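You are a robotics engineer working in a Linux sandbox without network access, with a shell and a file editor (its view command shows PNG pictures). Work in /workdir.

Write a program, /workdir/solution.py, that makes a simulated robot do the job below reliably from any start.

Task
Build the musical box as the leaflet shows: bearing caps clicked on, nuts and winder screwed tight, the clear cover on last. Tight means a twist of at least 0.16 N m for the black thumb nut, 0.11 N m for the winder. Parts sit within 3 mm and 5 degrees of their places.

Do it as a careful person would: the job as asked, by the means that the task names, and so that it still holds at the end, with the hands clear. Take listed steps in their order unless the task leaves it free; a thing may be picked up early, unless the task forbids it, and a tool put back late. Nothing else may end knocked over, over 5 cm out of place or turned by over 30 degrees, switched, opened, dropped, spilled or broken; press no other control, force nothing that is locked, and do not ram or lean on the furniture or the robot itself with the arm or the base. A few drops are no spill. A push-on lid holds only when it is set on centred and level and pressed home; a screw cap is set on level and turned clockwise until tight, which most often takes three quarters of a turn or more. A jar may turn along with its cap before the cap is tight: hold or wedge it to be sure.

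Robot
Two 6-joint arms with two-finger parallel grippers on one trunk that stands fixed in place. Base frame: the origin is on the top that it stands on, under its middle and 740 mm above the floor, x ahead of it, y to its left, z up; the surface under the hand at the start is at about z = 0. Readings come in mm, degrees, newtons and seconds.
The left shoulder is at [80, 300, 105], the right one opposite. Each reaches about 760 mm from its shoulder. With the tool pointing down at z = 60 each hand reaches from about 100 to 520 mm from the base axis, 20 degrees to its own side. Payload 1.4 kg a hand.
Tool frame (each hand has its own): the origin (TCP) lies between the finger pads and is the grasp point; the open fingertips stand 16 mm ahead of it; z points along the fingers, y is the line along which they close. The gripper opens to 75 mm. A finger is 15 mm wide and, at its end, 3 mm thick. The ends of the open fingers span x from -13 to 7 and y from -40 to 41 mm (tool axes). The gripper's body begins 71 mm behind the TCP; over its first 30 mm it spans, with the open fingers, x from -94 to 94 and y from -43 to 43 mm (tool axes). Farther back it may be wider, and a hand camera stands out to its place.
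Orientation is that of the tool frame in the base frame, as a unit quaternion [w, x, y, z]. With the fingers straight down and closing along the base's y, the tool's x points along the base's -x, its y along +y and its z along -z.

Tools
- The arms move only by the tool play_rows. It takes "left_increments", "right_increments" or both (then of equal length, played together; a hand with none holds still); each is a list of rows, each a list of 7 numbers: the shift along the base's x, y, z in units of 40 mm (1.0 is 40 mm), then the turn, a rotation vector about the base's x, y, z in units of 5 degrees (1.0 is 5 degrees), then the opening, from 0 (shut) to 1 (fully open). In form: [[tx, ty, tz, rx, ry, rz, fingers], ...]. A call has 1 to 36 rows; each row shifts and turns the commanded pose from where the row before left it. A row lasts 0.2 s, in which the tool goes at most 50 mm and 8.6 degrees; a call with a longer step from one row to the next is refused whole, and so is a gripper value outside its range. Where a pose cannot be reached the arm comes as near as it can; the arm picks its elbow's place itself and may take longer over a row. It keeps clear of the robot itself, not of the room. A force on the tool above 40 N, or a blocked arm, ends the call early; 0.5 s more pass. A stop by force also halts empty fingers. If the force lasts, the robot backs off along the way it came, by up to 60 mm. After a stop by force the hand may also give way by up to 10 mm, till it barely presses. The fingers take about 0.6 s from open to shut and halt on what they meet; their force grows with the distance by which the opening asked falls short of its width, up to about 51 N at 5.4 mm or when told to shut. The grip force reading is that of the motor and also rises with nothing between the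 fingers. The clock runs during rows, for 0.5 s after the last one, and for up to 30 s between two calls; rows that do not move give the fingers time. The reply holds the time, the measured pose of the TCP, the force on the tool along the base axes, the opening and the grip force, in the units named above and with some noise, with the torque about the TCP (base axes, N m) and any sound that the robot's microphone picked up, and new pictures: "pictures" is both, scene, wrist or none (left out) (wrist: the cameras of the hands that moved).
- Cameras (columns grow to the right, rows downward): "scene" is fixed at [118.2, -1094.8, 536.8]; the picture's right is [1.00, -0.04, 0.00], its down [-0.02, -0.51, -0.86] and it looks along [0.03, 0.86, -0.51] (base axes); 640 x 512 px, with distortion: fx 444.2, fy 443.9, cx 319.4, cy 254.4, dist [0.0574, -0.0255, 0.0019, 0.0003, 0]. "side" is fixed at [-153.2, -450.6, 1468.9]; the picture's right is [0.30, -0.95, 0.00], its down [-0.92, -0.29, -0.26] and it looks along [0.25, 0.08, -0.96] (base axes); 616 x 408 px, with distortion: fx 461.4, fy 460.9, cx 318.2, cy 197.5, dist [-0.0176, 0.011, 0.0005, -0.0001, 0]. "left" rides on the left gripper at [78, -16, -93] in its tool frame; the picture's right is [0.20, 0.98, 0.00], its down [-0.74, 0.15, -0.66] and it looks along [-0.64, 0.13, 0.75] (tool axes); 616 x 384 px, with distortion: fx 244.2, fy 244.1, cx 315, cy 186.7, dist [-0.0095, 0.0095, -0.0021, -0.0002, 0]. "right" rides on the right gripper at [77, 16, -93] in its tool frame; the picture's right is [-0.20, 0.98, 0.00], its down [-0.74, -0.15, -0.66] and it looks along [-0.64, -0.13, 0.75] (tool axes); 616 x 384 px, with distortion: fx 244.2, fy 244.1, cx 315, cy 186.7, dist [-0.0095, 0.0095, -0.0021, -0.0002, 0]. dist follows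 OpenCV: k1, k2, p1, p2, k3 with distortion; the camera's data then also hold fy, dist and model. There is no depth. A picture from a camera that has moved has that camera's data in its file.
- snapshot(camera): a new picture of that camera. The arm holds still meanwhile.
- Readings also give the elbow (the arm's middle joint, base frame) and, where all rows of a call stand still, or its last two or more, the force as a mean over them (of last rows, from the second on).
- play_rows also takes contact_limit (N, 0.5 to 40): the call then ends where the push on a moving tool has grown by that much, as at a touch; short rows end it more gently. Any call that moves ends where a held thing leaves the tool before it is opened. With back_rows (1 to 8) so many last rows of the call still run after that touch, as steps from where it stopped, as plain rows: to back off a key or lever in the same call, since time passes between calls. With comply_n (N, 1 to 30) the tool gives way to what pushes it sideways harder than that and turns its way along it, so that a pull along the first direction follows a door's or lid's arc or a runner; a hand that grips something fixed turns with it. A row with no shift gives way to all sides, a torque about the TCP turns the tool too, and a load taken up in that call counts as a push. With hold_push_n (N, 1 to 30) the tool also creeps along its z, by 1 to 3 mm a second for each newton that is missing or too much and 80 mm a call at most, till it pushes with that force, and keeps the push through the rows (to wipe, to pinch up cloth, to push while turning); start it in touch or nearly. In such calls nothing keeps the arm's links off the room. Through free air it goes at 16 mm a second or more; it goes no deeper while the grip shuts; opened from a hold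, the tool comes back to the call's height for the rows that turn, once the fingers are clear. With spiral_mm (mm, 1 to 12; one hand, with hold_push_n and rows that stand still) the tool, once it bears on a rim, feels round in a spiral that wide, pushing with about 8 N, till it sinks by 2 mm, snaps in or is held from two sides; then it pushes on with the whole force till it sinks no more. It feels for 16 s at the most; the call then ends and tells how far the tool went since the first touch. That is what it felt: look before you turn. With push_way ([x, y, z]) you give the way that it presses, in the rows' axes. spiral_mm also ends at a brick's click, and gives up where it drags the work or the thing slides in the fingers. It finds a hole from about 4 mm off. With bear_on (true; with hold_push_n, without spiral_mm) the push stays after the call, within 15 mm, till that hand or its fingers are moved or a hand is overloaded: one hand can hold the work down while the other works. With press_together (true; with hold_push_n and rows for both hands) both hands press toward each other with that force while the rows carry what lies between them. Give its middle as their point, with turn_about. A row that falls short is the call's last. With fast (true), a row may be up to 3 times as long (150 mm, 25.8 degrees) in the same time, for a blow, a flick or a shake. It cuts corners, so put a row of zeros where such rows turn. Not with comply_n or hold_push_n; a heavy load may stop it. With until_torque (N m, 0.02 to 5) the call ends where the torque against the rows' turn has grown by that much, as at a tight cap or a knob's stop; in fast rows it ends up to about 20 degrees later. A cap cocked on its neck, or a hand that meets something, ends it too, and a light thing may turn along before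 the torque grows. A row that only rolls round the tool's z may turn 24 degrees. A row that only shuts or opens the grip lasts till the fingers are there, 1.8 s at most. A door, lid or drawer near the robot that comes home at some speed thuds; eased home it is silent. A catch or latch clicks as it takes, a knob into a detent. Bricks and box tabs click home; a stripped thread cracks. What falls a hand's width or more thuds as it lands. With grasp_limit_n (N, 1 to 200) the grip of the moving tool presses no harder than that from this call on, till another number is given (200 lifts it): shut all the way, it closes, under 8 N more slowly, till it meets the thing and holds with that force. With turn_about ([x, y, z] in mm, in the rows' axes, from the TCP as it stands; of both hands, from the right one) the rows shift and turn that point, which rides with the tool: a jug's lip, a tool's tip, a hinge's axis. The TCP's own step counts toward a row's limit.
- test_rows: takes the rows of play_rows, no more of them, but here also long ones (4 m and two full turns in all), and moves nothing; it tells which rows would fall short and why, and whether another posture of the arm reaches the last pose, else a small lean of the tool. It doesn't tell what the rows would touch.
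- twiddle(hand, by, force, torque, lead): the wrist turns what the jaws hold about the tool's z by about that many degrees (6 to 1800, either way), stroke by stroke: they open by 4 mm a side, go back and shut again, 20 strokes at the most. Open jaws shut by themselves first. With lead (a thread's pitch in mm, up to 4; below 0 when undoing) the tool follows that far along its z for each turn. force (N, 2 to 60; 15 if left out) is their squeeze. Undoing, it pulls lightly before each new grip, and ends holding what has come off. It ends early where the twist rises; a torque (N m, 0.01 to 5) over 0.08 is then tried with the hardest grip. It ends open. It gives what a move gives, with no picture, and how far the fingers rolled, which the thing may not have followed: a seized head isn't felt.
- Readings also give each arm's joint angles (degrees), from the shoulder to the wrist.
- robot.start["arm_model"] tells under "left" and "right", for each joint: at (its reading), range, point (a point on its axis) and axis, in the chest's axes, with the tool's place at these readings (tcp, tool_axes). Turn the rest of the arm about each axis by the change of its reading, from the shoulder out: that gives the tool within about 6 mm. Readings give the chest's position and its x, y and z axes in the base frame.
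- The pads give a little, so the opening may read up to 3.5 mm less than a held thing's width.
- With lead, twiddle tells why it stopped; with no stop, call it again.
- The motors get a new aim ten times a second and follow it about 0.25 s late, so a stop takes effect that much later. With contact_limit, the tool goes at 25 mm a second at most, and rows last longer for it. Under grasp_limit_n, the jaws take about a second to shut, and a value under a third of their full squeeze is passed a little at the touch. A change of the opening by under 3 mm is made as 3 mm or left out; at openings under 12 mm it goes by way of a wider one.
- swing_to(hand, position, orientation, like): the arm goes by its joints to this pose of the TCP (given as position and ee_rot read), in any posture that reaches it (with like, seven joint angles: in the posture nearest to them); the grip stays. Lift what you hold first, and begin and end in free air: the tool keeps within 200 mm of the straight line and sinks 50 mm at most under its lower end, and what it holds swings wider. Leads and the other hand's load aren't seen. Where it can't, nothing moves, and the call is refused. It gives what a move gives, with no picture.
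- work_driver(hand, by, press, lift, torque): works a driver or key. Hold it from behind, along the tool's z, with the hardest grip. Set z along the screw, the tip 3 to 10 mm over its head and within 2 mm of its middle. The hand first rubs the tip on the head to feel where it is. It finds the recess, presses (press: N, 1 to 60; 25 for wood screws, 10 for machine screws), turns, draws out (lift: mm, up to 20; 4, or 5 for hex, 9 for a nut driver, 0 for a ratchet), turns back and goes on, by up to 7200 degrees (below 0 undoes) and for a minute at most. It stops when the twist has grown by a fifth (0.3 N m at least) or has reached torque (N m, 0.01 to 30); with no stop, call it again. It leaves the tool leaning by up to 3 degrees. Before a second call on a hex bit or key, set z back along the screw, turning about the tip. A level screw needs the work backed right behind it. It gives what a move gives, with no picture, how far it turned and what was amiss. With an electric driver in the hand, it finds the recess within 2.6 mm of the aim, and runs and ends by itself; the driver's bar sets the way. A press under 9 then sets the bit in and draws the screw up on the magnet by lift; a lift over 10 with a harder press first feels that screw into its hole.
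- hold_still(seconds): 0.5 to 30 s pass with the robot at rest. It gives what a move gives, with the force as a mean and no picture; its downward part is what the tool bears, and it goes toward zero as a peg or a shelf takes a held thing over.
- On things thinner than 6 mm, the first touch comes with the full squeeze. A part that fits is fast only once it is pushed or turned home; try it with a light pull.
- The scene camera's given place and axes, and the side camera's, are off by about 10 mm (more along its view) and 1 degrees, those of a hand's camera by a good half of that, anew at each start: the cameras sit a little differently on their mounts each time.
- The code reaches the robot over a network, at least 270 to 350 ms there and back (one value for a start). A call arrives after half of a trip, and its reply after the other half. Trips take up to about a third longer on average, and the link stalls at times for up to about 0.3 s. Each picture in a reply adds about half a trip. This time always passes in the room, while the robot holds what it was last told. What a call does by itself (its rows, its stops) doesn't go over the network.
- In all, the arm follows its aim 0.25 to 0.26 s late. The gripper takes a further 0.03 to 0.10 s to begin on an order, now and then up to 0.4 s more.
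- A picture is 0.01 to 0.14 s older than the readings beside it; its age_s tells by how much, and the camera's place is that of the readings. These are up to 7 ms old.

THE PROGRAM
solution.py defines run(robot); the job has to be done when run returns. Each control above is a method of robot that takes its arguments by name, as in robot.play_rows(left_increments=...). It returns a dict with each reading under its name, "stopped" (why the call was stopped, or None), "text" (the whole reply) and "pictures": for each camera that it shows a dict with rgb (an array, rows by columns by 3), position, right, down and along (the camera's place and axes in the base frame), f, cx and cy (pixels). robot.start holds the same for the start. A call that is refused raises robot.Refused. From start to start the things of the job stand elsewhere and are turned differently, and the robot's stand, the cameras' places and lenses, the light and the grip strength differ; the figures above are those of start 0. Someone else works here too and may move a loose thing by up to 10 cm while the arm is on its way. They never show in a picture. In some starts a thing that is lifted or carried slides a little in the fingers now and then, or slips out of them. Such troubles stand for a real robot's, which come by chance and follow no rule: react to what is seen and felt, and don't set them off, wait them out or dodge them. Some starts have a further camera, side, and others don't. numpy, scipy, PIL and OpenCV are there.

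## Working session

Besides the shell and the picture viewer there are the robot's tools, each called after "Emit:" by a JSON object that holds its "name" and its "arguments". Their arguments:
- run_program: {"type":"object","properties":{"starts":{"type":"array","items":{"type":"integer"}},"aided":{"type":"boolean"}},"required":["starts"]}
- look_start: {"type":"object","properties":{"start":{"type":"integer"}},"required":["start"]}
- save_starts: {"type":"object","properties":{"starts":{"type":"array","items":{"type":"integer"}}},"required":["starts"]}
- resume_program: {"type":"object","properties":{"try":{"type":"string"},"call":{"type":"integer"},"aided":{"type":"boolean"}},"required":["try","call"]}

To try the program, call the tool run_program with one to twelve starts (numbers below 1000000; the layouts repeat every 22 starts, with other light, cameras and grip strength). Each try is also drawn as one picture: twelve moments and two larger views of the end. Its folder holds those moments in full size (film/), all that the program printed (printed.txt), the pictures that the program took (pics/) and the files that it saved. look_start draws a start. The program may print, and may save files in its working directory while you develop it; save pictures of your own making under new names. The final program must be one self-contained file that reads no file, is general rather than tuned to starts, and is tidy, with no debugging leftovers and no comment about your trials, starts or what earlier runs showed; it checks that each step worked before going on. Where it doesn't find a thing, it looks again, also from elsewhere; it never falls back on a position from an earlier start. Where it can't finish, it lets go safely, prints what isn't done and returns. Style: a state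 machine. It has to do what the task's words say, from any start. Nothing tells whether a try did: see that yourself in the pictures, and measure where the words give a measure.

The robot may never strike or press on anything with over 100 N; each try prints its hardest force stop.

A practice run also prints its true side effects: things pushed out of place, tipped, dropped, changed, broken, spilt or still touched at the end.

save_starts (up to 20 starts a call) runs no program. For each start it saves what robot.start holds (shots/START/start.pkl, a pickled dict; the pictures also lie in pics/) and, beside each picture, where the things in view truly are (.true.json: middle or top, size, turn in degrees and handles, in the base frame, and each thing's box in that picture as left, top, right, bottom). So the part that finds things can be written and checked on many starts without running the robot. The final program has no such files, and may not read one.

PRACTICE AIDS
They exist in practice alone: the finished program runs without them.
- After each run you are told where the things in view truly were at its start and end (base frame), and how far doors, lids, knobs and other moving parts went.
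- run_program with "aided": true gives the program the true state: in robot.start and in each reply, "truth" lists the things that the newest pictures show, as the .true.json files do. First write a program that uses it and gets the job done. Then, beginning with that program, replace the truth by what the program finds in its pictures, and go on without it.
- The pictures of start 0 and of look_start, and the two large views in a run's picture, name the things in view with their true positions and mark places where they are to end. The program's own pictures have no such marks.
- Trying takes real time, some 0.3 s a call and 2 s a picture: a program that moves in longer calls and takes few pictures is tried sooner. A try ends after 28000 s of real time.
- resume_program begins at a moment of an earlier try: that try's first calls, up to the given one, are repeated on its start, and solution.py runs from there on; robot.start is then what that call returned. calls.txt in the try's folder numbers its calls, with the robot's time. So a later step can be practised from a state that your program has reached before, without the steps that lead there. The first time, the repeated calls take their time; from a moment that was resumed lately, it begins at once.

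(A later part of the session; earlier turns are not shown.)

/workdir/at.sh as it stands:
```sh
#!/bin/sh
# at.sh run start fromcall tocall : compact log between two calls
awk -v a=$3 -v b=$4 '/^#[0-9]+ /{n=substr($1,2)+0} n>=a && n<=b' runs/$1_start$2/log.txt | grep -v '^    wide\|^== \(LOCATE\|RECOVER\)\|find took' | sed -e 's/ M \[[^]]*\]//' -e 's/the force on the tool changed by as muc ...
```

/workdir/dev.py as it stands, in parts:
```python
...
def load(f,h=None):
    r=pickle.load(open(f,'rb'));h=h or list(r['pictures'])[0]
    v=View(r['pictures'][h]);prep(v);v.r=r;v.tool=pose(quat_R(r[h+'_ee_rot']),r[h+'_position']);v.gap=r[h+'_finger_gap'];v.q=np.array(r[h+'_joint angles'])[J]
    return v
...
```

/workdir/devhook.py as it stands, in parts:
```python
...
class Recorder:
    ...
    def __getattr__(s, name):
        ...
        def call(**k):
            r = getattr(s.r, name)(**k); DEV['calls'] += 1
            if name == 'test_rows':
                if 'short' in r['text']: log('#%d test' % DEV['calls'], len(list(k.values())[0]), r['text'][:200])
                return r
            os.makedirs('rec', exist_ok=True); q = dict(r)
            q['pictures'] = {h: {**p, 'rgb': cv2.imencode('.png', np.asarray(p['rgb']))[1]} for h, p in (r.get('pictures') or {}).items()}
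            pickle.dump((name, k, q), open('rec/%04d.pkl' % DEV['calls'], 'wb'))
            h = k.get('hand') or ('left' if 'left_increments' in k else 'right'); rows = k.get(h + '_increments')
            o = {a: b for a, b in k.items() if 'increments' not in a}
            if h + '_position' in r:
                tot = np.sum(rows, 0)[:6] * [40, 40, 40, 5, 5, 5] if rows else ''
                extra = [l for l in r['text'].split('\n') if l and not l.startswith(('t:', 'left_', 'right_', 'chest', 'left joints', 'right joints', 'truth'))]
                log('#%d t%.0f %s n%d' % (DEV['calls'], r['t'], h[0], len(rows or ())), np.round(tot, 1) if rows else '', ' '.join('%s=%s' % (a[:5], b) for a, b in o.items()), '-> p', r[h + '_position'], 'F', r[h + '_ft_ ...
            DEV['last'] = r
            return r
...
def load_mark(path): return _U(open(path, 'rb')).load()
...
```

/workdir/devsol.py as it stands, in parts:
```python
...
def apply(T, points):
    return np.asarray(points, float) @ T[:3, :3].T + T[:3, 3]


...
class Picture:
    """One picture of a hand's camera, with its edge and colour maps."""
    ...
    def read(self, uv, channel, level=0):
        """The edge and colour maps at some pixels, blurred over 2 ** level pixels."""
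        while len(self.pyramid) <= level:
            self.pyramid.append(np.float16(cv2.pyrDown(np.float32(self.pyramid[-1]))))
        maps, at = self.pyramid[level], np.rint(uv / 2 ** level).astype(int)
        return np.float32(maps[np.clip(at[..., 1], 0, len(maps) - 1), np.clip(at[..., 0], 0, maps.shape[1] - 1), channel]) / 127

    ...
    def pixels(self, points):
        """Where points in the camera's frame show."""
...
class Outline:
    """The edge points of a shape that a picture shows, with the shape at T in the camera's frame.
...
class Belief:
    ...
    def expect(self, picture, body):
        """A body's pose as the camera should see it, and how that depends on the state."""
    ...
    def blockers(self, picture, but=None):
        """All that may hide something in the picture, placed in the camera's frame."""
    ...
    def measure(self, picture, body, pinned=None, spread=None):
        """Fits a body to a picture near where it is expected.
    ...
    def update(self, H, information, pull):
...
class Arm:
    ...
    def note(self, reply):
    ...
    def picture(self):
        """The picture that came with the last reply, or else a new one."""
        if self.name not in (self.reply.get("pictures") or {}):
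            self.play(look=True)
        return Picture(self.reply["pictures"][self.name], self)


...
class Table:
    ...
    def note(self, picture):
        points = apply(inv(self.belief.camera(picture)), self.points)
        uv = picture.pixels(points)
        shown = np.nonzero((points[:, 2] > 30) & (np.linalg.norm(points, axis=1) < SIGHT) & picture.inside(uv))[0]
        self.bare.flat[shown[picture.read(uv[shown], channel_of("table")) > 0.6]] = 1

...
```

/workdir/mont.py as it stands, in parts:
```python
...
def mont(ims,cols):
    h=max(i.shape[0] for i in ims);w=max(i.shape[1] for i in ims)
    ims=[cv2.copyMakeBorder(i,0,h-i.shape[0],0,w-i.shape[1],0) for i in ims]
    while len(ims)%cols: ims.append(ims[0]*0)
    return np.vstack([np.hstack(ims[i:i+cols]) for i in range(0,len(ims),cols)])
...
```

```bash
cd /workdir; W=300 ./at.sh 017 29 66 75; echo; W=300 ./at.sh 017 30 44 52; echo; W=300 ./at.sh 017 30 184 192
```

```text
#66 t198 r n2 [-1.3 -0.6 0.7 0.2 0.2 0.2] -> p [153.1, -191.7, 28.2] F [-0.5, 0.4, 0.9] gap 40.8 0.0 
#67 t200 r n2 [0.3 -1.5 0.6 0. -0.1 -0.2] -> p [153.5, -193.8, 29.3] F [1.1, 0.7, 0.1] gap 40.8 0.1 
#68 t202 r n7 [-0.4 0.8 -22. -0. -0.1 -0.] conta=5.0 pic -> p [153.5, -195.2, 17.4] F [-0.1, 0.2, 0.5] gap 40.8 0.1 STOP row 5 (right hand): contact
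 feel [174.8 -189.9 3.23] 0
 meas cap sup 0.60 share 0.88 surp 1.8 [0.76 1. 0.44] [-0.22 -0.64 0.32 -0.29 -0.25 -0.07]
#69 t203 r n2 [-0.4 2.1 0.9 0.7 0.3 -0.4] conta=5.0 -> p [152.4, -192.3, 17.7] F [0.7, -0.8, -0.6] gap 40.8 0.1 
#70 t204 r n1 [0. 0. 0. 0. 0. 0.] -> p [152.8, -192.4, 17.7] F [-1.2, -0.7, 1.0] gap 26.0 55.3 
#71 t206 r n4 [0.5 -0.5 30.1 -0. -0. 0.] pic -> p [153.0, -193.6, 46.5] F [0.1, 0.0, -1.0] gap 26.0 55.1 
 meas cap sup 0.70 share 0.61 surp 1.4 [0.65 1. 1.] [-0.02 0.36 -0.38 2.06 0.76 -0.54]
== PLAN cap [call 71, setbacks 3]
 leg right * [140. -96. 0.] part at [163.3 -211.7 34.11] cpu 1.6
== SET_DOWN cap [call 72, setbacks 3]
#74 t214 r n21 [-21.6 107. -0.9 74.5 -18.6 -107.] pic -> p [130.4, -85.2, 47.7] F [-0.1, 0.7, 0.4] gap 0.0 31.9 STOP row 21 (right hand): the held thing left the tool; the commanded pose is now th 
!! SETBACK it slipped out of the fingers @ play < follow < move < travel < set_down < set_down

#44 t147 r n3 [0.5 -1.4 -16.8 0.1 -0.2 -0.2] pic -> p [259.2, -557.2, 34.6] F [0.8, -0.9, 0.5] gap 41.2 0.0 
 meas cap sup 0.63 share 0.87 surp 3.4 [0.57 1. 0.86] [-0.92 0.27 -0.23 0.33 0.13 -0.01]
#45 t150 r n7 [-0.5 -0. -21.9 0.2 0.1 0.4] conta=5.0 pic -> p [259.4, -556.1, 17.8] F [0.4, 0.2, 0.3] gap 41.2 0.0 STOP row 7 (right hand): contact
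 feel [239.25 -567.49 -1.89] 0
 meas cap sup 0.64 share 0.86 surp 0.7 [0.36 1. 0.75] [0.12 0.16 -0.02 0.17 -0.04 -0.1]
#46 t152 r n2 [-0.3 -1.8 1.9 0. 0.2 0.4] conta=5.0 -> p [259.6, -558.3, 20.1] F [-0.3, 0.7, -0.4] gap 41.2 0.0 
#47 t153 r n1 [0. 0. 0. 0. 0. 0.] -> p [260.0, -558.7, 20.2] F [0.5, 0.5, 0.9] gap 26.1 50.3 
#48 t155 r n4 [0. 0.4 30. 0. -0. 0.] pic -> p [259.7, -557.7, 48.4] F [0.0, 0.0, -0.5] gap 26.1 50.3 
 meas cap sup 0.67 share 0.61 surp 1.6 [0.27 1. 1.] [0.13 -0.58 -1.19 -2.19 -0.33 -0.26]
== PLAN cap [call 48, setbacks 0]
 leg right * [158.34 -145.82 5.] part at [251.45 -544.82 32.94] cpu 5.7
== SET_DOWN cap [call 50, setbacks 0]
#51 t170 r n34 [-120.7 426.1 -7.2 -42.9 -28.6 225.] pic -> p [140.8, -120.3, 91.8] F [0.4, -0.6, -0.5] gap 0.0 27.0 STOP row 31 (right hand): the held thing left the tool; the commanded pose is now th 
!! SETBACK it slipped out of the fingers @ play < follow < move < travel < set_down < set_down

#184 t471 r n2 [-1.4 0.1 -2.2 0.6 -0.4 0.] -> p [151.5, -142.4, 42.1] F [0.1, 1.0, 0.3] gap 41.2 0.0 
#185 t472 r n5 [0. 0.1 -18. -0.1 0.1 -0.4] conta=5.0 -> p [151.4, -142.2, 23.8] F [-0.4, -0.6, 0.4] gap 41.2 0.0 
#186 t474 r n1 [0. 0. 0. 0. 0. 0.] -> p [151.4, -142.2, 23.8] F [-0.3, 0.2, -0.3] gap 26.1 50.2 
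#187 t475 r n3 [0.3 -0.2 29.9 -0. -0. -0.] pic -> p [152.1, -143.0, 52.5] F [0.1, 0.2, -0.4] gap 26.1 49.9 
 meas cap sup 0.41 share 0.55 surp 2.8 [0.49 0.89 0.85] [0.07 1.29 -0.42 4.97 0.65 -1.02]
== PLAN cap [call 187, setbacks 0]
 leg right * last part at [156.99 -153.82 28.02] cpu 0.0
== INSERT cap [call 187, setbacks 0]
#191 t481 r n19 [65.8 -28.8 99.4 8.3 7.1 -124.] -> p [180.2, -73.4, 170.6] F [0.0, -0.9, -1.4] gap 0.0 28.2 STOP row 4 (right hand): the held thing left the tool; the commanded pose is now the 
!! SETBACK it slipped out of the fingers @ play < follow < move < travel < insert < insert
#192 t485 r n15 [-14.1 -27.5 -41.5 6.2 8.8 -107.7] pic -> p [165.8, -101.4, 129.0] F [0.3, 1.3, 0.3] gap 0.0 28.2 
 FOUND cap [106.89 -95.57 5.01] yaw 73 merit 0.49
== PLAN cap [call 192, setbacks 1]
```

```bash
cd /workdir; W=250 ./at.sh 017 25 68 112
```

```text
#68 t182 r n15 [-170.9 207.8 4.3 65.3 52.1 -8.7] pic -> p [97.4, 113.5, 53.2] F [0.0, -0.3, 0.0] gap 26.2 57.7 
 meas cap sup 0.63 share 0.62 surp 1.0 [0.51 0.54 0.14] [-0.08 0.1 -0.04 -0.89 0.41 0.11]
#69 t184 r n3 [-0.8 2. -16.4 -1. 0.1 -0.3] -> p [97.1, 116.0, 36.7] F [-0.2, 0.5, 0.8] gap 26.2 58.5 
#70 t186 r n7 [-0.7 -0.2 -11.8 -0.3 -0.3 0.2] conta=4.0 -> p [97.0, 116.7, 32.4] F [0.4, 1.0, -0.5] gap 26.2 58.1 STOP row 4 (right hand): contact
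#71 t187 r n2 [0. 0. 0. 0. 0. 0.] -> p [96.1, 116.8, 31.9] F [0.5, -0.9, 0.5] gap 37.0 0.1 
#72 t188 r n3 [0.4 -0.7 29.8 -0. 0. -0.] pic -> p [96.7, 115.9, 60.5] F [0.0, -0.4, -0.7] gap 37.0 0.1 
 meas cap sup 0.64 share 0.86 surp 2.0 [0.37 0.83 0.83] [-0.43 -2.76 1.59 -0.13 0.39 -0.5]
== PLAN cap [call 72, setbacks 0]
#73 test 21 left hand would fall short: row 14, 15, 16, 17, 18 (row 14: the arm would meet the other arm; short by 8.0 mm and 2.0 degrees; no clear posture reaches the last pose from here)
 leg left 0 last part at [91.99 122.67 0.07] cpu 0.0
== GRASP cap [call 73, setbacks 0]
#74 t196 r n24 [78. -579.7 109.5 -6.9 45. -161.6] -> p [175.0, -463.0, 171.5] F [-0.3, 0.6, -1.3] gap 37.0 0.1 
#75 t201 l n19 [-79.7 -347.6 -115. 7.9 -3.2 -124.4] pic -> p [94.3, 116.7, 55.3] F [0.2, 0.2, 0.1] gap 41.0 0.0 
 meas cap sup 0.63 share 0.81 surp 1.2 [0.65 1. 0.99] [-0.49 1.94 0.98 0.1 0.06 1.27]
#76 t203 l n2 [0.4 -1.7 -9.5 0.2 -0.2 1.3] pic -> p [94.6, 115.3, 46.1] F [0.4, -0.7, 0.9] gap 41.0 0.0 
 meas cap sup 0.68 share 0.84 surp 1.9 [0.51 1. 0.99] [-0.23 -0.57 0.25 0.03 0.08 0.15]
#77 t205 l n5 [-0.1 -0. -19.5 -0.1 0. 0.3] conta=5.0 -> p [94.5, 115.8, 26.8] F [-0.1, 0.0, 1.1] gap 41.0 0.1 
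#78 t206 l n1 [0. 0. 0. 0. 0. 0.] -> p [94.6, 115.4, 26.8] F [-0.4, 0.5, -0.7] gap 25.9 58.6 
#79 t208 l n4 [0.4 0.4 30.1 -0. -0. 0.] pic -> p [94.5, 116.0, 55.9] F [-0.3, -0.1, -0.6] gap 25.9 57.8 
 meas cap sup 0.69 share 0.52 surp 0.8 [0.26 1. 1.] [-0.16 0.6 0.31 0.03 -0.09 0.01]
== PLAN cap [call 79, setbacks 0]
 leg left * last part at [94.46 120.61 29.58] cpu 0.0
== INSERT cap [call 79, setbacks 0]
#82 t215 l n23 [203.9 89.1 48.1 -4.2 4.2 159.] pic -> p [298.5, 204.4, 104.2] F [0.5, -0.6, 0.1] gap 25.9 58.1 
 off [0.23 -0.63 27.51] tilt 0.3
 meas cap sup 0.67 share 0.52 surp 1.2 [0.32 0.99 0.3] [0.11 0.35 -0.3 0.81 0.08 0.33]
 meas base sup 0.73 share 0.27 surp 2.5 [] [0.2 -2.05 0.38 -0.16 -0. 0.26]
#83 t217 l n4 [-0.3 -0.9 -10.1 -1.1 0.1 -0.4] conta=8.0 pic -> p [298.6, 203.7, 94.0] F [-0.4, 1.1, 0.5] gap 25.9 57.5 
 off [0.39 0.19 16.98] tilt 0.2
 meas cap sup 0.67 share 0.46 surp 0.9 [0.29 1. 0.] [-0.06 0.45 -0.34 0.73 0.26 0.26]
 meas base sup 0.70 share 0.28 surp 0.8 [] [0.2 -0.01 0.34 -0.02 -0.06 0.02]
#84 t220 l n6 [0.6 7.4 0.5 -33.7 0.9 0.1] -> p [298.3, 211.1, 95.1] F [0.4, -0.5, 0.3] gap 25.9 58.2 
 off [-0.81 -0.37 16.04] tilt 0.1
#85 t221 l n2 [0.8 0.3 -0.9 0.1 0. -0.2] -> p [298.9, 211.1, 93.9] F [-1.4, -0.2, 0.0] gap 25.9 58.5 
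 off [-0.36 -0.35 14.88] tilt 0.2
#86 t223 l n5 [0.2 0.3 -7.8 0.1 -0.2 0.2] conta=6.0 -> p [297.6, 210.4, 91.6] F [-0.9, -0.2, -0.3] gap 25.9 58.3 STOP row 5 (left hand): contactc 
 off [-1.81 -1.39 12.71] tilt 1.0
#87 t232 l n2 [0. 0. 0. 0. 0. 0.] hold_=6.0 spira=3 push_=[0, 0, -1] -> p [298.3, 221.9, 57.0] F [-0.5, 0.5, 0.5] gap 25.9 58.6 STOP row 2 (left hand): it sank and bears again, or is held from two sides; the comm the left tool went since the first to
 off [-1.09 9.24 -21.24] tilt 2.5
#88 t235 l n11 [-0.1 -0. -18. -0. 0. -0.] conta=14 -> p [298.2, 219.1, 56.4] F [-0.1, 0.6, 0.4] gap 25.9 58.4 STOP row 6 (left hand): contactc 
 off [-1.2 5.47 -21.52] tilt 4.5
#89 t237 l n13 [-0.1 -0.1 -23.5 -0. 0. -0.] conta=25 -> p [298.0, 218.7, 55.6] F [-0.3, 4.4, 2.5] gap 25.9 58.0 STOP row 6 (left hand): contactc 
 off [-1.08 4.25 -22.05] tilt 6.0
#90 t241 l n16 [-0.2 -0.1 -29.6 -0. 0. -0.] conta=37 -> p [298.0, 209.9, 50.2] F [-2.8, 20.1, 22.1] gap 25.9 58.2 
 off [-0.54 -7.79 -26.03] tilt 13.1
#91 t242 l n2 [0. 0. 0. 0. 0. 0.] -> p [300.0, 206.2, 48.9] F [-0.9, 0.7, 13.1] gap 32.9 0.1 
#92 t244 l n4 [0.2 0.1 30.1 0. -0. 0.] pic -> p [298.4, 218.1, 55.1] F [0.8, -0.7, -0.7] gap 32.9 0.2 
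== PRESS cap [call 92, setbacks 0]
#93 t247 l n8 [-0.1 -11.5 62.4 40. -2. 1.2] pic -> p [297.5, 206.7, 116.8] F [-0.2, -0.1, -0.6] gap 25.7 57.6 
 meas base sup 0.39 share 0.27 surp 1.5 [] [0.94 0.45 0.37 0.13 -0.16 0.07]
 meas base sup 0.71 share 0.28 surp 3.7 [] [0.93 -12.02 1.29 -0.43 0.22 -0.]
#94 t249 l n3 [2. -11.3 -20.4 -1. 0. 0.1] -> p [298.6, 196.9, 97.8] F [-0.5, 1.4, 3.5] gap 25.7 57.9 
#95 t250 l n2 [0.8 -0.3 -2.5 -0.3 -0.3 -0.2] -> p [297.8, 197.1, 96.3] F [0.3, 4.5, 11.0] gap 25.7 58.3 
#96 t251 l n2 [1.5 -0.2 -1.1 0. 0.1 0.1] -> p [298.1, 197.4, 96.1] F [-1.3, 3.4, 9.4] gap 25.7 58.0 
#97 t252 l n2 [1.2 -0.4 -0.9 0.1 -0.1 0.3] -> p [299.6, 197.4, 92.0] F [0.0, 2.2, 0.9] gap 25.7 58.4 
#98 t255 l n11 [-0.1 -0.1 -18. -0. 0. 0.] conta=14 -> p [299.5, 198.6, 73.2] F [0.0, 0.7, 0.4] gap 25.7 57.9 
#99 t258 l n13 [-0.1 -0.2 -23.5 -0. 0. 0.] conta=25 -> p [299.2, 199.1, 65.9] F [-0.7, 2.4, 8.9] gap 25.7 58.3 STOP row 10 (left hand): contact
#100 t261 l n16 [-0.1 -0.2 -29.5 -0. 0. 0.] conta=37 -> p [298.6, 199.7, 64.7] F [-0.7, 2.6, 11.1] gap 25.7 58.0 STOP row 9 (left hand): the force on the tool passed its limit at 46 N (the readings 
#101 t262 l n4 [0.1 0.2 30. 0. -0. 0.] pic -> p [298.4, 200.7, 91.7] F [0.6, 0.5, -0.7] gap 25.7 57.9 
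== VERIFY cap [call 101, setbacks 0]
 meas base sup 0.42 share 0.27 surp 1.8 [] [-0.41 0.48 -0.44 0.21 -0.11 0.11]
 meas base sup 0.72 share 0.26 surp 1.8 [] [-0.48 -4.75 -0.24 0.31 0.1 -0.05]
 insp cap sup 0.58 share 0.44 surp 2.3 [0.36 0.51 0.] [-0.89 1. 2.87 -2.62 0.79 1.99]
 SITS True [-0.89 1. 2.87] tilt 2.7
!! SETBACK it is not fast yet @ verify
#102 t265 l n5 [0.1 0.2 30. 0. -0. 0.] -> p [296.9, 201.0, 121.7] F [0.3, 0.5, -0.5] gap 25.7 58.4 
== PRESS cap [call 102, setbacks 1]
#103 t266 l n2 [1.7 -3.6 -3.8 0.4 -0.9 -0.4] pic -> p [297.3, 197.1, 118.5] F [0.0, 0.2, -0.1] gap 25.7 57.6 
 meas base sup 0.68 share 0.28 surp 6.8 [] [1.12 -3.24 0.38 -0.42 -0.2 0.13]
 meas base sup 0.70 share 0.28 surp 1.0 [] [1.22 -3.6 0.68 -0.52 -0.17 0.11]
#104 t268 l n3 [1.9 -2. -22.4 -0.3 -0.1 0.2] -> p [299.2, 196.3, 97.6] F [-0.4, 1.3, 2.6] gap 25.7 58.1 
#105 t271 l n11 [-0.1 -0.1 -18. -0. 0. 0.] conta=14 -> p [298.5, 198.6, 78.0] F [-0.2, 0.7, 0.6] gap 25.7 57.5 
#106 t274 l n13 [-0.1 -0.2 -23.5 -0. 0. 0.] conta=25 -> p [298.2, 198.9, 65.8] F [-0.9, 0.2, 3.3] gap 25.7 57.5 STOP row 12 (left hand): contact
#107 t277 l n16 [-0.1 -0.2 -29.5 -0. 0. 0.] conta=37 -> p [297.8, 199.4, 64.6] F [0.2, 1.2, 6.2] gap 25.9 57.9 STOP row 9 (left hand): the force on the tool passed its limit at 41 N (the readings 
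#108 t279 l n4 [0.1 0.2 30. 0. -0. 0.] pic -> p [298.2, 200.3, 93.5] F [-0.1, -0.1, -0.2] gap 25.9 57.8 
== VERIFY cap [call 108, setbacks 1]
 meas base sup 0.43 share 0.26 surp 1.7 [] [-0.57 0.75 -0.14 0.08 -0.01 0.06]
 meas base sup 0.69 share 0.26 surp 1.6 [] [-0.52 -4.55 0.24 0.08 0.19 0.]
 insp cap sup 0.55 share 0.48 surp 2.0 [0.35 0.52 0.] [-0.67 0.57 5.29 -2.46 0.33 1.31]
 SITS False [-0.67 0.57 5.29] tilt 2.5
#109 t284 l n16 [-36.7 12.7 28.3 11.2 -10.1 -109.] pic -> p [258.6, 213.6, 122.1] F [-0.4, 1.5, 1.0] gap 25.9 58.4 
 meas base sup 0.30 share 0.67 surp 5.6 [] [3.46 -0.36 1.82 -0.23 -0.47 -0.31]
 meas base sup 0.64 share 0.70 surp 4.0 [] [3.62 -12.02 0.13 -0.11 -0.12 -0.27]
 insp cap sup 0.40 share 0.42 surp 2.7 [0.42 0.6 0.] [-0.04 1.29 -3.3 -1.2 -0.27 -7.4]
#110 t287 l n9 [28.4 -34.4 1.1 -0.6 1.5 59.6] pic -> p [286.7, 179.1, 123.6] F [-0.2, -0.1, -0.3] gap 25.9 57.9 
 meas base sup 0.50 share 0.28 surp 5.6 [] [-3.4 -1.91 0.09 -0.39 0.2 -0.03]
 meas base sup 0.75 share 0.28 surp 2.8 [] [-3.22 -7.97 -0.28 -0.06 -0.06 0.15]
 insp cap sup 0.39 share 0.11 surp 2.6 [0. 0.94 0.] [0.04 -0.51 -11.38 1.87 0.28 3.1]
#111 t292 l n16 [-4.2 51.8 -2.1 -2.7 -2.1 -119.1] pic -> p [282.9, 231.4, 121.4] F [0.6, -0.4, -0.3] gap 25.9 58.3 
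 meas base sup 0.39 share 0.56 surp 4.9 [] [2.66 -1.59 0.43 -0.22 -0.07 -0.26]
 meas base sup 0.66 share 0.54 surp 3.8 [] [2.52 -11.29 0.09 0.01 0.01 -0.3]
 insp cap sup 0.33 share 0.52 surp 3.7 [0.53 0.68 0.] [1.21 0.5 -9.68 -0.39 -0.45 9.97]
#112 t296 l n13 [-1.4 -34.7 1.5 0.9 1.5 89.2] pic -> p [281.4, 195.7, 123.7] F [-0.4, 0.3, -0.5] gap 25.9 58.1 
 meas base sup 0.37 share 0.40 surp 5.0 [] [-2.3 -2.23 2.28 -0.61 0.11 -0.06]
 meas base sup 0.65 share 0.39 surp 3.5 [] [-1.35 -10.32 -0.25 0.08 -0.47 0.14]
 insp cap sup 0.43 share 0.31 surp 3.0 [0.45 0.84 0.] [0.47 -1.84 -4.11 1.23 -0.51 2.7]
 SITS False [0.47 -1.84 -4.11] tilt 1.3
== PRESS cap [call 112, setbacks 2]
```

```bash
cd /workdir; grep -n -A6 '^#8[23] ' runs/017_start25/log.txt | cut -c1-200; for s in 22 23 24 25 26 27 28 29 30 31; do echo "== $s"; awk '/^#[0-9]+ /{n=$1} /^    meas /{m=$4; name=$2} /^    wide /{ if ($4>m+0.05) print n, name, m, $0}' runs/017_start$s/log.txt | cut -c1-170; done
```

```text
172:#82 t215 l n23 [203.9  89.1  48.1  -4.2   4.2 159. ] pictu=wrist -> p [298.5, 204.4, 104.2] F [0.5, -0.6, 0.1] M [-0.02, -0.01, 0.02] gap 25.9 58.1  
173-      off [ 0.23 -0.63 27.51] tilt 0.3
174-    meas cap sup 0.67 share 0.52 surp 1.2 [0.32 0.99 0.3 ] [ 0.11  0.35 -0.3   0.81  0.08  0.33]
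175-    wide cap sup 0.68 share 0.53 surp 0.7 [] [ 0.29 -0.16  0.42  0.74 -1.33 -0.17]
176-    meas base sup 0.73 share 0.27 surp 2.5 [] [ 0.2  -2.05  0.38 -0.16 -0.    0.26]
177:#83 t217 l n4 [ -0.3  -0.9 -10.1  -1.1   0.1  -0.4] conta=8.0 pictu=wrist -> p [298.6, 203.7, 94.0] F [-0.4, 1.1, 0.5] M [-0.04, 0.01, -0.01] gap 25.9 57.5  
178-      off [ 0.39  0.19 16.98] tilt 0.2
179-    meas cap sup 0.67 share 0.46 surp 0.9 [0.29 1.   0.  ] [-0.06  0.45 -0.34  0.73  0.26  0.26]
180-    wide cap sup 0.77 share 0.43 surp 3.2 [] [ 0.08 10.48 -1.41 34.01 -1.61 -0.37]
181-    meas base sup 0.70 share 0.28 surp 0.8 [] [ 0.2  -0.01  0.34 -0.02 -0.06  0.02]
182-#84 t220 l n6 [  0.6   7.4   0.5 -33.7   0.9   0.1]  -> p [298.3, 211.1, 95.1] F [0.4, -0.5, 0.3] M [0.01, 0.04, 0.0] gap 25.9 58.2  
183-      off [-0.81 -0.37 16.04] tilt 0.1
== 22
== 23
== 24
== 25
#83 cap 0.67     wide cap sup 0.77 share 0.43 surp 3.2 [] [ 0.08 10.48 -1.41 34.01 -1.61 -0.37]
#180 cap 0.66     wide cap sup 0.72 share 0.38 surp 2.9 [] [-0.1  10.71  1.8  32.    0.69  0.57]
#181 cap 0.63     wide cap sup 0.70 share 0.43 surp 3.0 [] [-0.06 10.55  2.64 33.52  0.76  1.22]
== 26
#136 bar 0.68     wide bar sup 0.76 share 0.55 surp 1.6 [] [ 0.5   2.96  0.92  1.98 -1.42  0.92]
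== 27
== 28
== 29
== 30
#90 cap 0.64     wide cap sup 0.73 share 0.70 surp 2.3 [] [ 0.17  1.85  0.3  -6.63 -0.81 -4.54]
#175 cap 0.63     wide cap sup 0.77 share 0.52 surp 1.7 [] [-0.08 -3.45 -2.47 -8.73 -1.24  0.38]
== 31
#132 cap 0.53     wide cap sup 0.59 share 0.71 surp 3.0 [] [-0.37  4.28 -0.05  3.98 -0.27 -6.74]
```

```bash
cd /workdir; ls runs/017_start25/pics | head -5; ls runs/017_start25/fit | grep -E '^08[23]'; cat mont.py; cat hz.py; cat truth.py
```

```text
000_left.json
000_left.png
000_right.json
000_right.png
000_scene.json
082_39_cap.jpg
082_40_base.jpg
083_41_cap.jpg
083_42_base.jpg
import cv2,sys,numpy as np
def mont(ims,cols):
    h=max(i.shape[0] for i in ims);w=max(i.shape[1] for i in ims)
    ims=[cv2.copyMakeBorder(i,0,h-i.shape[0],0,w-i.shape[1],0) for i in ims]
    while len(ims)%cols: ims.append(ims[0]*0)
    return np.vstack([np.hstack(ims[i:i+cols]) for i in range(0,len(ims),cols)])
if __name__=='__main__':
    import argparse,os
    a=argparse.ArgumentParser();a.add_argument('f',nargs='+');a.add_argument('-c',type=int,default=3);a.add_argument('-s',type=float,default=1);a.add_argument('-r',action='store_true');a.add_argument('-b',default=None);a.add_argument('-o',default='v/a.png');a.add_argument('-g',type=float,default=1)
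    a=a.parse_args();ims=[]
    for f in a.f:
        b=a.b
        if ':' in f: f,b=f.split(':')
        i=cv2.imread(f)
        if b: x0,y0,x1,y1=map(int,b.split(','));i=i[y0:y1,x0:x1]
        if a.r: i=i[::-1,::-1]
        i=cv2.resize(i,None,fx=a.s,fy=a.s,interpolation=cv2.INTER_CUBIC if a.s>=1 else cv2.INTER_AREA)
        if a.g!=1: i=((i/255.)**a.g*255).astype(np.uint8)
        cv2.putText(i,os.path.basename(f)[:-4],(3,14),0,0.45,(0,255,255),1)
        ims.append(i)
    cv2.imwrite(a.o,mont(ims,a.c))
exec(open('dv.py').read())
from truth import things
NAMES={'pinned cylinder':'cylinder','steel comb':'comb','copper clamp bar':'bar','spring barrel':'barrel','governor wheel':'wheel','air brake':'brake','clear cover':'cover','bearing cap':'cap','black thumb nut':'nut','winder':'winder'}
BY={0:-160,5:-160,7:-160,8:-160,19:-160,2:40,11:40,20:40,10:90,21:90,14:-60}
SURV=[0,1,2,3,4,5,9,10,13,14,20,21]
def true_pose(t):
    k=NAMES[t['name']];x,y,z=t['centre'];yaw=t['yaw'];f=t['foot_top_z'][0]
    if k=='cap': return flat(x,y,0,yaw+90)@CAP_LYING
    if k=='winder': return flat(x,y,0,yaw)@WINDER_LYING
    if k=="cylinder": return flat(x,y,z,yaw+180)@turn(1,-1.7 if z<16 else 0)
    if k in('comb','bar','cover'): return flat(x,y,f,yaw+90)
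    return flat(x,y,0,yaw)
def true_base(s): s%=22;return flat(225 if s in(13,21) else 275,BY.get(s,140),0,0)
def true_parts(s):
    out=[]
    for t in things(s):
        if t['name'] in NAMES:
            k=NAMES[t['name']];T=true_pose(t)
            if not any(a==k and np.linalg.norm(b[:3,3]-T[:3,3])<14 for a,b in out): out.append((k,T))
    return out
def start_of(s):
    d=f'runs/008_start{s}/'
    return rd(f'shots/{s}/start.pkl'),[rd(f) for f in sorted(glob.glob(d+'right_survey*.pkl'))]
import json,glob,pickle,sys
import numpy as np
def things(s):
    th={}
    for ss in (s%22, s%22+22):
        for f in glob.glob(f'shots/{ss}/pics/*.true.json'):
            for t in json.load(open(f))['things']:
                th[(t['name'],tuple(np.round(np.array(t['centre'])/6)))]=t
    return list(th.values())
if __name__=='__main__':
    import cv2
    tiles=[]
    for s in range(22):
        T=things(s)
        im=np.full((420,520,3),255,np.uint8)
        def P(x,y): return (int(200-y*0.4+0),int(340-x*0.55*0.4/0.55*1.0*1.3))
        sc=0.42
        def P(x,y): return (int(round(200-y*sc)),int(round(330-x*sc)))
        for yy in (300,-300):
            cv2.circle(im,P(60,yy),int(35*sc),(0,0,0),2)
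        for t in T:
            c=t['centre'];sz=t['size'];a=np.radians(t['yaw'])
            u=np.array([np.cos(a),np.sin(a)]);v=np.array([-u[1],u[0]])
            pts=[P(*(np.array(c[:2])+i*u*sz[0]/2+j*v*sz[1]/2)) for i,j in((1,1),(1,-1),(-1,-1),(-1,1))]
            cv2.polylines(im,[np.array(pts)],True,(200,0,0),1)
            cv2.putText(im,t['name'].split()[-1][:4],P(c[0],c[1]),0,0.4,(0,0,200),1)
        cv2.putText(im,str(s),(5,20),0,0.7,(0,0,0),2)
        cv2.rectangle(im,(0,0),(519,419),(0,0,0),1)
        tiles.append(im[60:400])
        cv2.putText(tiles[-1],str(s),(5,20),0,0.7,(0,0,0),2)
        print(s,'; '.join(f"{t['name'].split()[-1]} {t['centre'][0]:.0f},{t['centre'][1]:.0f},{t['centre'][2]:.0f} y{t['yaw']:.0f} t{t['tilt']}" for t in sorted(T,key=lambda t:t['name']) if t['name'] not in('black piano key','key block','fall board','front strip')))
    tiles+= [tiles[0]*0+255]*2
    for k in range(2):
        cv2.imwrite(f'v/lay{k}.png',np.vstack([np.hstack(tiles[k*12+i*3:k*12+i*3+3]) for i in range(4)]))
```

```bash
cd /workdir; cat > rp.py <<'E'
# replay helpers: exec(open('rp.py').read())
import glob,os,pickle,sys
_src=''.join(open(f).read() for f in sorted(glob.glob('/workdir/src/[a-y]_*.py')))+open('/workdir/devhook.py').read()
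import types
devsol=types.ModuleType('devsol');sys.modules['devsol']=devsol;exec(compile(_src,'devsol','exec'),devsol.__dict__)
globals().update({k:v for k,v in devsol.__dict__.items() if not k.startswith('__')})
devsol.log=lambda *a:print(*a) if VERB[0] else None
devsol.show=lambda *a,**k:None
VERB=[False]
def rec(run,n):
    name,k,r=pickle.load(open(f'/workdir/runs/{run}/rec/{n:04d}.pkl','rb'))
    r['pictures']={h:{**p,'rgb':cv2.imdecode(p['rgb'],1)} for h,p in r['pictures'].items()};return r
def job_at(run,n):
    ms=sorted(glob.glob(f'/workdir/runs/{run}/marks/*.pkl'),key=os.path.getmtime);m=[f for f in ms if int(os.path.basename(f)[:4])<=n][-1]
    return load_mark(m)
def pic(job,run,n):
    r=rec(run,n);h=list(r['pictures'])[0];arm=[a for a in job.arms if a.name==h][0]
    for a in job.arms: a.note(r)
    return Picture(r['pictures'][h],arm)
def crop(picture,items,r=None,size=400,text=''):
    uv=picture.pixels(apply(items[0][1],items[0][0].corners));c=(uv.max(0)+uv.min(0))/2;r=r or float(np.clip((uv.max(0)-uv.min(0)).max()*.75,45,260));sc=size/2/r
    A=np.array([[sc,0,size/2-sc*c[0]],[0,sc,size/2-sc*c[1]]])
    im=cv2.warpAffine(picture.rgb[:,:,::-1],A,(size,size),flags=cv2.INTER_CUBIC);im=((im/255.)**.8*255).astype(np.uint8)
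    for (sh,T,*o),col in zip(items,[(255,0,255),(0,255,255),(0,0,255),(255,128,0)]*9):
        if o and o[0] is None: continue
        for u,v in Outline(picture,sh,T,o[0] if o else ()).uv@A[:,:2].T+A[:,2]: cv2.circle(im,(int(u+.5),int(v+.5)),0,col,-1)
    cv2.putText(im,text,(4,14),0,.5,(0,255,255),1);return im
from mont import mont
E
python - <<'E'
exec(open('/workdir/rp.py').read())
run='017_start25';job=job_at(run,82);B=job.belief;out=[]
for n in (79,82,83):
    p=pic(job,run,n);b=job.part;T,H=B.expect(p,b);o=B.blockers(p,b)
    out.append(crop(p,[(CAP,T,None)],60,text=str(n)))
for n in (83,):
    f=B.measure(p,b);w=B.measure(p,b,spread=SLID)
    out+= [crop(p,[(CAP,f.T,o)],60,text='fit %.2f'%f.support),crop(p,[(CAP,w.T,o)],60,text='wide %.2f'%w.support)]
cv2.imwrite('/workdir/v/a.png',mont(out,3))
E
```

```text
(no output)
```

View /workdir/v/a.png

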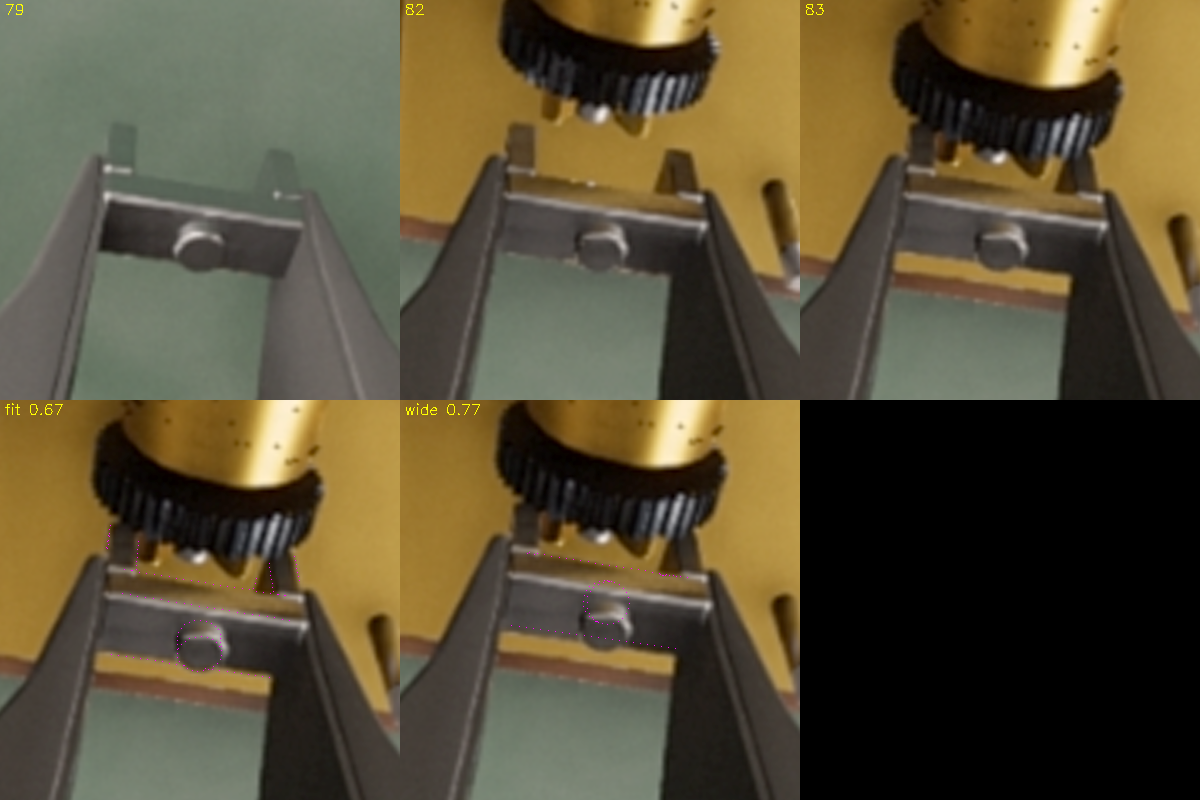

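```bash
cd /workdir; grep -h 'setback at' runs/017_start24/printed.txt runs/017_start25/printed.txt | head -40; W=220 ./at.sh 017 24 128 160
```

```text
setback at call 47 grasp cap it is not where it was
setback at call 146 insert comb it does not go in
setback at call 154 insert comb it does not go in
setback at call 189 insert bar it does not go in
setback at call 198 insert bar it does not go in
setback at call 336 insert barrel it slipped out of the fingers
setback at call 444 grasp wheel the arm fell short
setback at call 101 verify cap it is not fast yet
setback at call 220 insert comb it does not go in
setback at call 226 insert comb it does not go in
setback at call 266 plan bar no hand can take it there
setback at call 292 insert bar it does not go in
setback at call 297 insert bar it does not go in
setback at call 305 insert bar it does not go in
setback at call 312 insert bar it does not go in
setback at call 320 insert bar it does not go in
setback at call 327 insert bar it does not go in
setback at call 332 insert bar it does not go in
setback at call 338 insert bar it does not go in
setback at call 344 plan bar something is in the way of putting it down
setback at call 351 insert bar it does not go in
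#128 t324 l n5 [-0. -0.2 -11.7 -0. 0. 0.] conta=6.0 -> p [295.6, -34.2, 82.5] F [-0.5, 1.1, -2.1] gap 26.1 51.8 STOP row 4 (left hand): contactc heard: snap
 off [-0.66 -0.37 1.89] tilt 0.5
#129 t325 l n2 [0. 0. 0. 0. 0. 0.] -> p [296.3, -33.6, 82.3] F [0.3, -0.9, 0.5] gap 33.1 0.1 
#130 t326 l n3 [0. 0.6 30. 0. -0. -0.] pic -> p [296.1, -33.2, 112.2] F [-1.2, 1.6, -0.9] gap 33.1 0.0 
== VERIFY cap [call 130, setbacks 0]
 meas base sup 0.70 share 0.31 surp 1.8 [] [-0.51 0.16 0.84 0.03 0.1 -0.04]
 insp cap sup 0.70 share 0.64 surp 0.9 [0.62 1. 0.] [0.28 -0.2 1.23 1.5 0.21 -1.]
 SITS True [-0.28 0.2 1.23] tilt 1.5
== NEXT_STEP comb [call 130, setbacks 0]
== PLAN comb [call 130, setbacks 0]
 leg right 1 last part at [295.28 -178.41 13.54] cpu 0.0
== GRASP comb [call 130, setbacks 0]
#131 t332 l n19 [-121.4 497. 57.8 3. 7.8 145.4] -> p [177.6, 464.4, 171.1] F [0.0, 0.0, 0.1] gap 33.1 0.1 
#132 t337 r n20 [125.5 282.8 -107.6 2.5 -4.4 148.7] pic -> p [298.8, -181.8, 60.3] F [1.0, 0.4, 0.5] gap 68.1 0.2 
 meas comb sup 0.64 share 1.00 surp 0.6 [0.97 0.98 0.75] [0.2 0.92 -0.29 0.26 -0.09 0.1]
 meas comb rest sup 0.71 share 0.33 surp 0.9 [0.47 0.95 0.64] [1.4 -0.61 -0.18 0.18 -0.02 0.85]
 meas cylinder rest sup 0.57 share 0.44 surp 1.8 [0.89 0.87 0.64] [1.98 1.53 -0.8 -0.45 -0.13 -0.61]
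 meas bar sup 0.76 share 0.69 surp 1.0 [0.93 1. 0.88] [1.93 -0.88 0.38 0.04 -0.2 0.09]
 meas nut sup 0.00 share 0.00 surp 0.0 [0. 0. 0.] [0. 0. 0. 0. 0. 0.]
#133 t339 r n3 [1.2 0.5 -16. 0.2 -0.3 0.1] pic -> p [301.4, -181.0, 45.2] F [-0.6, 0.6, 0.4] gap 68.1 0.1 
 meas comb sup 0.62 share 1.00 surp 0.6 [0.96 0.98 0.68] [-0.02 0.1 -0.29 0.06 -0.1 0.]
#134 t341 r n2 [-1.4 -0.3 -2.2 0.1 0.1 0.1] -> p [299.8, -181.8, 42.7] F [0.3, 0.0, -0.4] gap 68.1 0.0 
#135 t342 r n4 [0. 0.6 -11.8 0.2 0. 0.1] conta=5.0 -> p [299.8, -182.2, 32.0] F [-0.4, -1.0, 0.7] gap 68.1 0.3 
#136 t344 r n1 [0. 0. 0. 0. 0. 0.] -> p [299.2, -181.5, 31.8] F [0.1, 1.4, 4.3] gap 53.4 52.0 
#137 t346 r n3 [0.3 -0.2 30. -0. 0. 0.] pic -> p [299.2, -181.6, 60.4] F [-0.4, 0.4, -2.5] gap 53.4 52.0 
 meas comb sup 0.67 share 0.95 surp 3.1 [0.95 0.81 0.25] [0.84 -0.26 0.25 -0.03 0.54 -1.02]
== PLAN comb [call 137, setbacks 0]
 leg right * last part at [294.91 -177.06 42.04] cpu 0.0
== INSERT comb [call 137, setbacks 0]
#138 t350 r n10 [-42.7 212.2 50. -0.5 0.5 -2.9] pic -> p [254.3, 28.7, 110.6] F [-0.7, -1.5, -2.2] gap 53.4 52.1 
 off [-1.94 -1.84 35.72] tilt 0.4
 meas comb sup 0.64 share 0.95 surp 1.1 [0.83 0.89 0.32] [0.01 -0.16 0.44 -0.9 -0.24 -0.13]
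 meas base sup 0.60 share 0.19 surp 3.4 [] [0.27 -2.11 0.13 -0.04 -0.27 0.02]
#139 t352 r n4 [2. 0.1 -10.8 1. 0.3 0.4] conta=8.0 pic -> p [259.2, 28.9, 100.7] F [0.2, 0.1, 0.0] gap 53.4 51.4 
 off [2.98 0.05 26.6] tilt 0.2
 meas comb sup 0.67 share 0.95 surp 1.2 [0.83 0.92 0.26] [0.01 0.38 -0.43 0.56 -0.32 -0.03]
 meas base sup 0.60 share 0.19 surp 2.4 [] [0.45 -0.35 0.67 0.07 -0.06 -0.05]
#140 t353 r n2 [-2.5 -0.4 -2.1 -0.6 0.1 -0.1] -> p [256.7, 29.1, 98.2] F [0.3, -0.8, -1.3] gap 53.4 51.8 
 off [0.11 0.65 23.37] tilt 0.3
#141 t354 r n2 [0. -0.5 0.4 -0.3 0. -0.2] -> p [256.4, 29.6, 98.7] F [-0.7, -0.2, -1.1] gap 53.4 51.9 
 off [-0.11 1.07 23.83] tilt 0.3
#142 t356 r n2 [0.3 -1. -0.1 -0.1 0.2 0.2] -> p [257.0, 29.1, 98.1] F [-0.1, -0.5, -1.8] gap 53.4 51.8 
 off [0.39 0.52 23.21] tilt 0.2
#143 t358 r n5 [-0.4 -0.4 -7.5 0. -0.2 0.3] conta=6.0 -> p [256.5, 28.6, 95.1] F [-0.4, -0.3, -1.3] gap 53.4 52.3 STOP row 5 (right hand): contact
 off [-0.12 -0.09 20.21] tilt 0.2
#144 t375 r n2 [0. 0. 0. 0. 0. 0.] hold_=6.0 spira=3 push_=[0, 0, -1] -> p [254.6, 29.2, 93.4] F [-0.3, -1.9, 3.2] gap 53.4 51.8 the right tool went since the first touch: [-0.5, -0.2, -0.9]
 off [-1.9 0.44 18.5] tilt 0.3
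#145 t377 r n4 [-0.1 0.1 -6.5 0. -0. 0.] conta=6.0 -> p [254.5, 29.0, 93.9] F [1.1, -1.5, 0.5] gap 53.4 52.0 STOP row 3 (right hand): contact
 off [-1.93 0.16 18.98] tilt 0.6
#146 t394 r n2 [0. 0. 0. 0. 0. 0.] hold_=6.0 spira=3 push_=[0, 0, -1] -> p [255.0, 28.4, 93.3] F [0.2, 1.1, 5.0] gap 53.4 51.7 the right tool went since the first touch: [-0.2, -0.1, -0.5]
 off [-1.34 -0.08 18.61] tilt 1.2
!! SETBACK it does not go in @ insert < insert
#147 t396 r n5 [0.4 -0.4 30. 0. 0. 0.] -> p [252.2, 23.9, 120.1] F [-0.6, -0.3, -1.5] gap 53.4 51.5 
== PLAN comb [call 147, setbacks 1]
 leg right * last part at [244.38 31.47 97.62] cpu 0.0
== INSERT comb [call 147, setbacks 1]
#148 t397 r n2 [4.6 5. -9.5 0.2 0. -0.3] pic -> p [256.3, 28.8, 111.2] F [-0.3, -1.8, -2.1] gap 53.4 51.7 
 off [-0.34 -0.2 36.26] tilt 0.3
 meas comb sup 0.63 share 0.95 surp 4.4 [0.86 0.86 0.34] [0.01 1.75 1.25 -1.82 -0.27 0.35]
 meas base sup 0.60 share 0.18 surp 0.9 [] [0.3 0.38 -0.09 0.05 -0.05 -0.04]
#149 t400 r n4 [0.5 -1.6 -12.2 2.1 0.2 -0.6] conta=8.0 pic -> p [257.9, 26.5, 97.7] F [1.0, 1.3, -1.4] gap 53.4 51.5 
 off [1.32 -0.85 24.45] tilt 0.2
 meas comb sup 0.63 share 0.95 surp 2.1 [0.86 0.85 0.26] [0.05 0.36 0.02 -0.14 -0.53 0.26]
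 meas base sup 0.58 share 0.20 surp 1.9 [] [0.3 0.58 0.47 0.1 -0.08 -0.04]
#150 t401 r n2 [-0.9 1. -0.4 0.1 0.6 -0.2] -> p [257.1, 28.0, 98.0] F [-0.5, 0.6, -1.4] gap 53.4 51.7 
 off [0.22 0.58 24.39] tilt 0.1
#151 t403 r n2 [-0.1 -0.5 -0.7 -0.1 -0.1 0.3] -> p [257.3, 28.0, 97.9] F [-0.3, -0.4, -1.7] gap 53.4 52.0 
 off [0.42 0.55 24.28] tilt 0.0
#152 t404 r n2 [-0.3 -0.5 -0.6 -0. 0. -0.2] -> p [257.3, 28.0, 97.9] F [0.2, -1.1, -1.2] gap 53.4 52.0 
 off [0.42 0.55 24.28] tilt 0.0
#153 t406 r n6 [-0.4 -0.4 -8.6 -0. 0. -0.2] conta=6.0 -> p [256.1, 26.6, 93.6] F [-0.4, 0.9, -1.1] gap 53.4 51.6 STOP row 4 (right hand): contact
 off [-0.7 -0.88 20.05] tilt 0.2
#154 t423 r n2 [0. 0. 0. 0. 0. 0.] hold_=6.0 spira=3 push_=[0, 0, -1] -> p [253.0, 27.0, 92.8] F [2.0, 0.4, 5.0] gap 53.4 51.4 the right tool went since the first touch: [-1.2, -0.5, 0.1]
 off [-3.42 -0.2 19.48] tilt 1.7
!! SETBACK it does not go in @ insert < insert
#155 t425 r n5 [0.4 -0.4 30. -0. 0. 0.] -> p [250.0, 22.9, 117.6] F [-0.1, -0.9, -1.9] gap 53.4 51.8 
== PLAN comb [call 155, setbacks 2]
#157 test 22 left hand would fall short: row 12, 13, 14, 15, 16, 17, 18, 19, 20, 21, 22 (row 12: the arm would meet the other arm; short by 21.0 mm and 6.0 degrees; another posture of the arm reaches the last pose
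 leg right * [132. -16. 0.] part at [242.13 32.17 96.5] cpu 0.5
== SET_DOWN comb [call 157, setbacks 2]
#158 t429 r n9 [-110.3 -47.3 -73.7 -0.2 0.5 0.2] pic -> p [138.1, -23.5, 46.5] F [-0.4, 0.1, -1.0] gap 53.4 51.8 
 meas comb sup 0.55 share 0.94 surp 3.3 [0.95 0.89 0.85] [-0.05 -1.6 0.03 -1.21 -0.37 0.44]
#159 t432 r n3 [1.3 0.5 -18.7 1. 0.4 -0.3] -> p [139.9, -24.9, 27.7] F [-0.6, 1.0, -0.8] gap 53.4 51.5 
#160 t434 r n8 [-0.7 2. -11.9 0.2 -0.2 -0.2] conta=4.0 -> p [139.8, -23.7, 21.4] F [0.2, 0.1, 0.7] gap 53.4 51.6 STOP row 6 (right hand): contact
```

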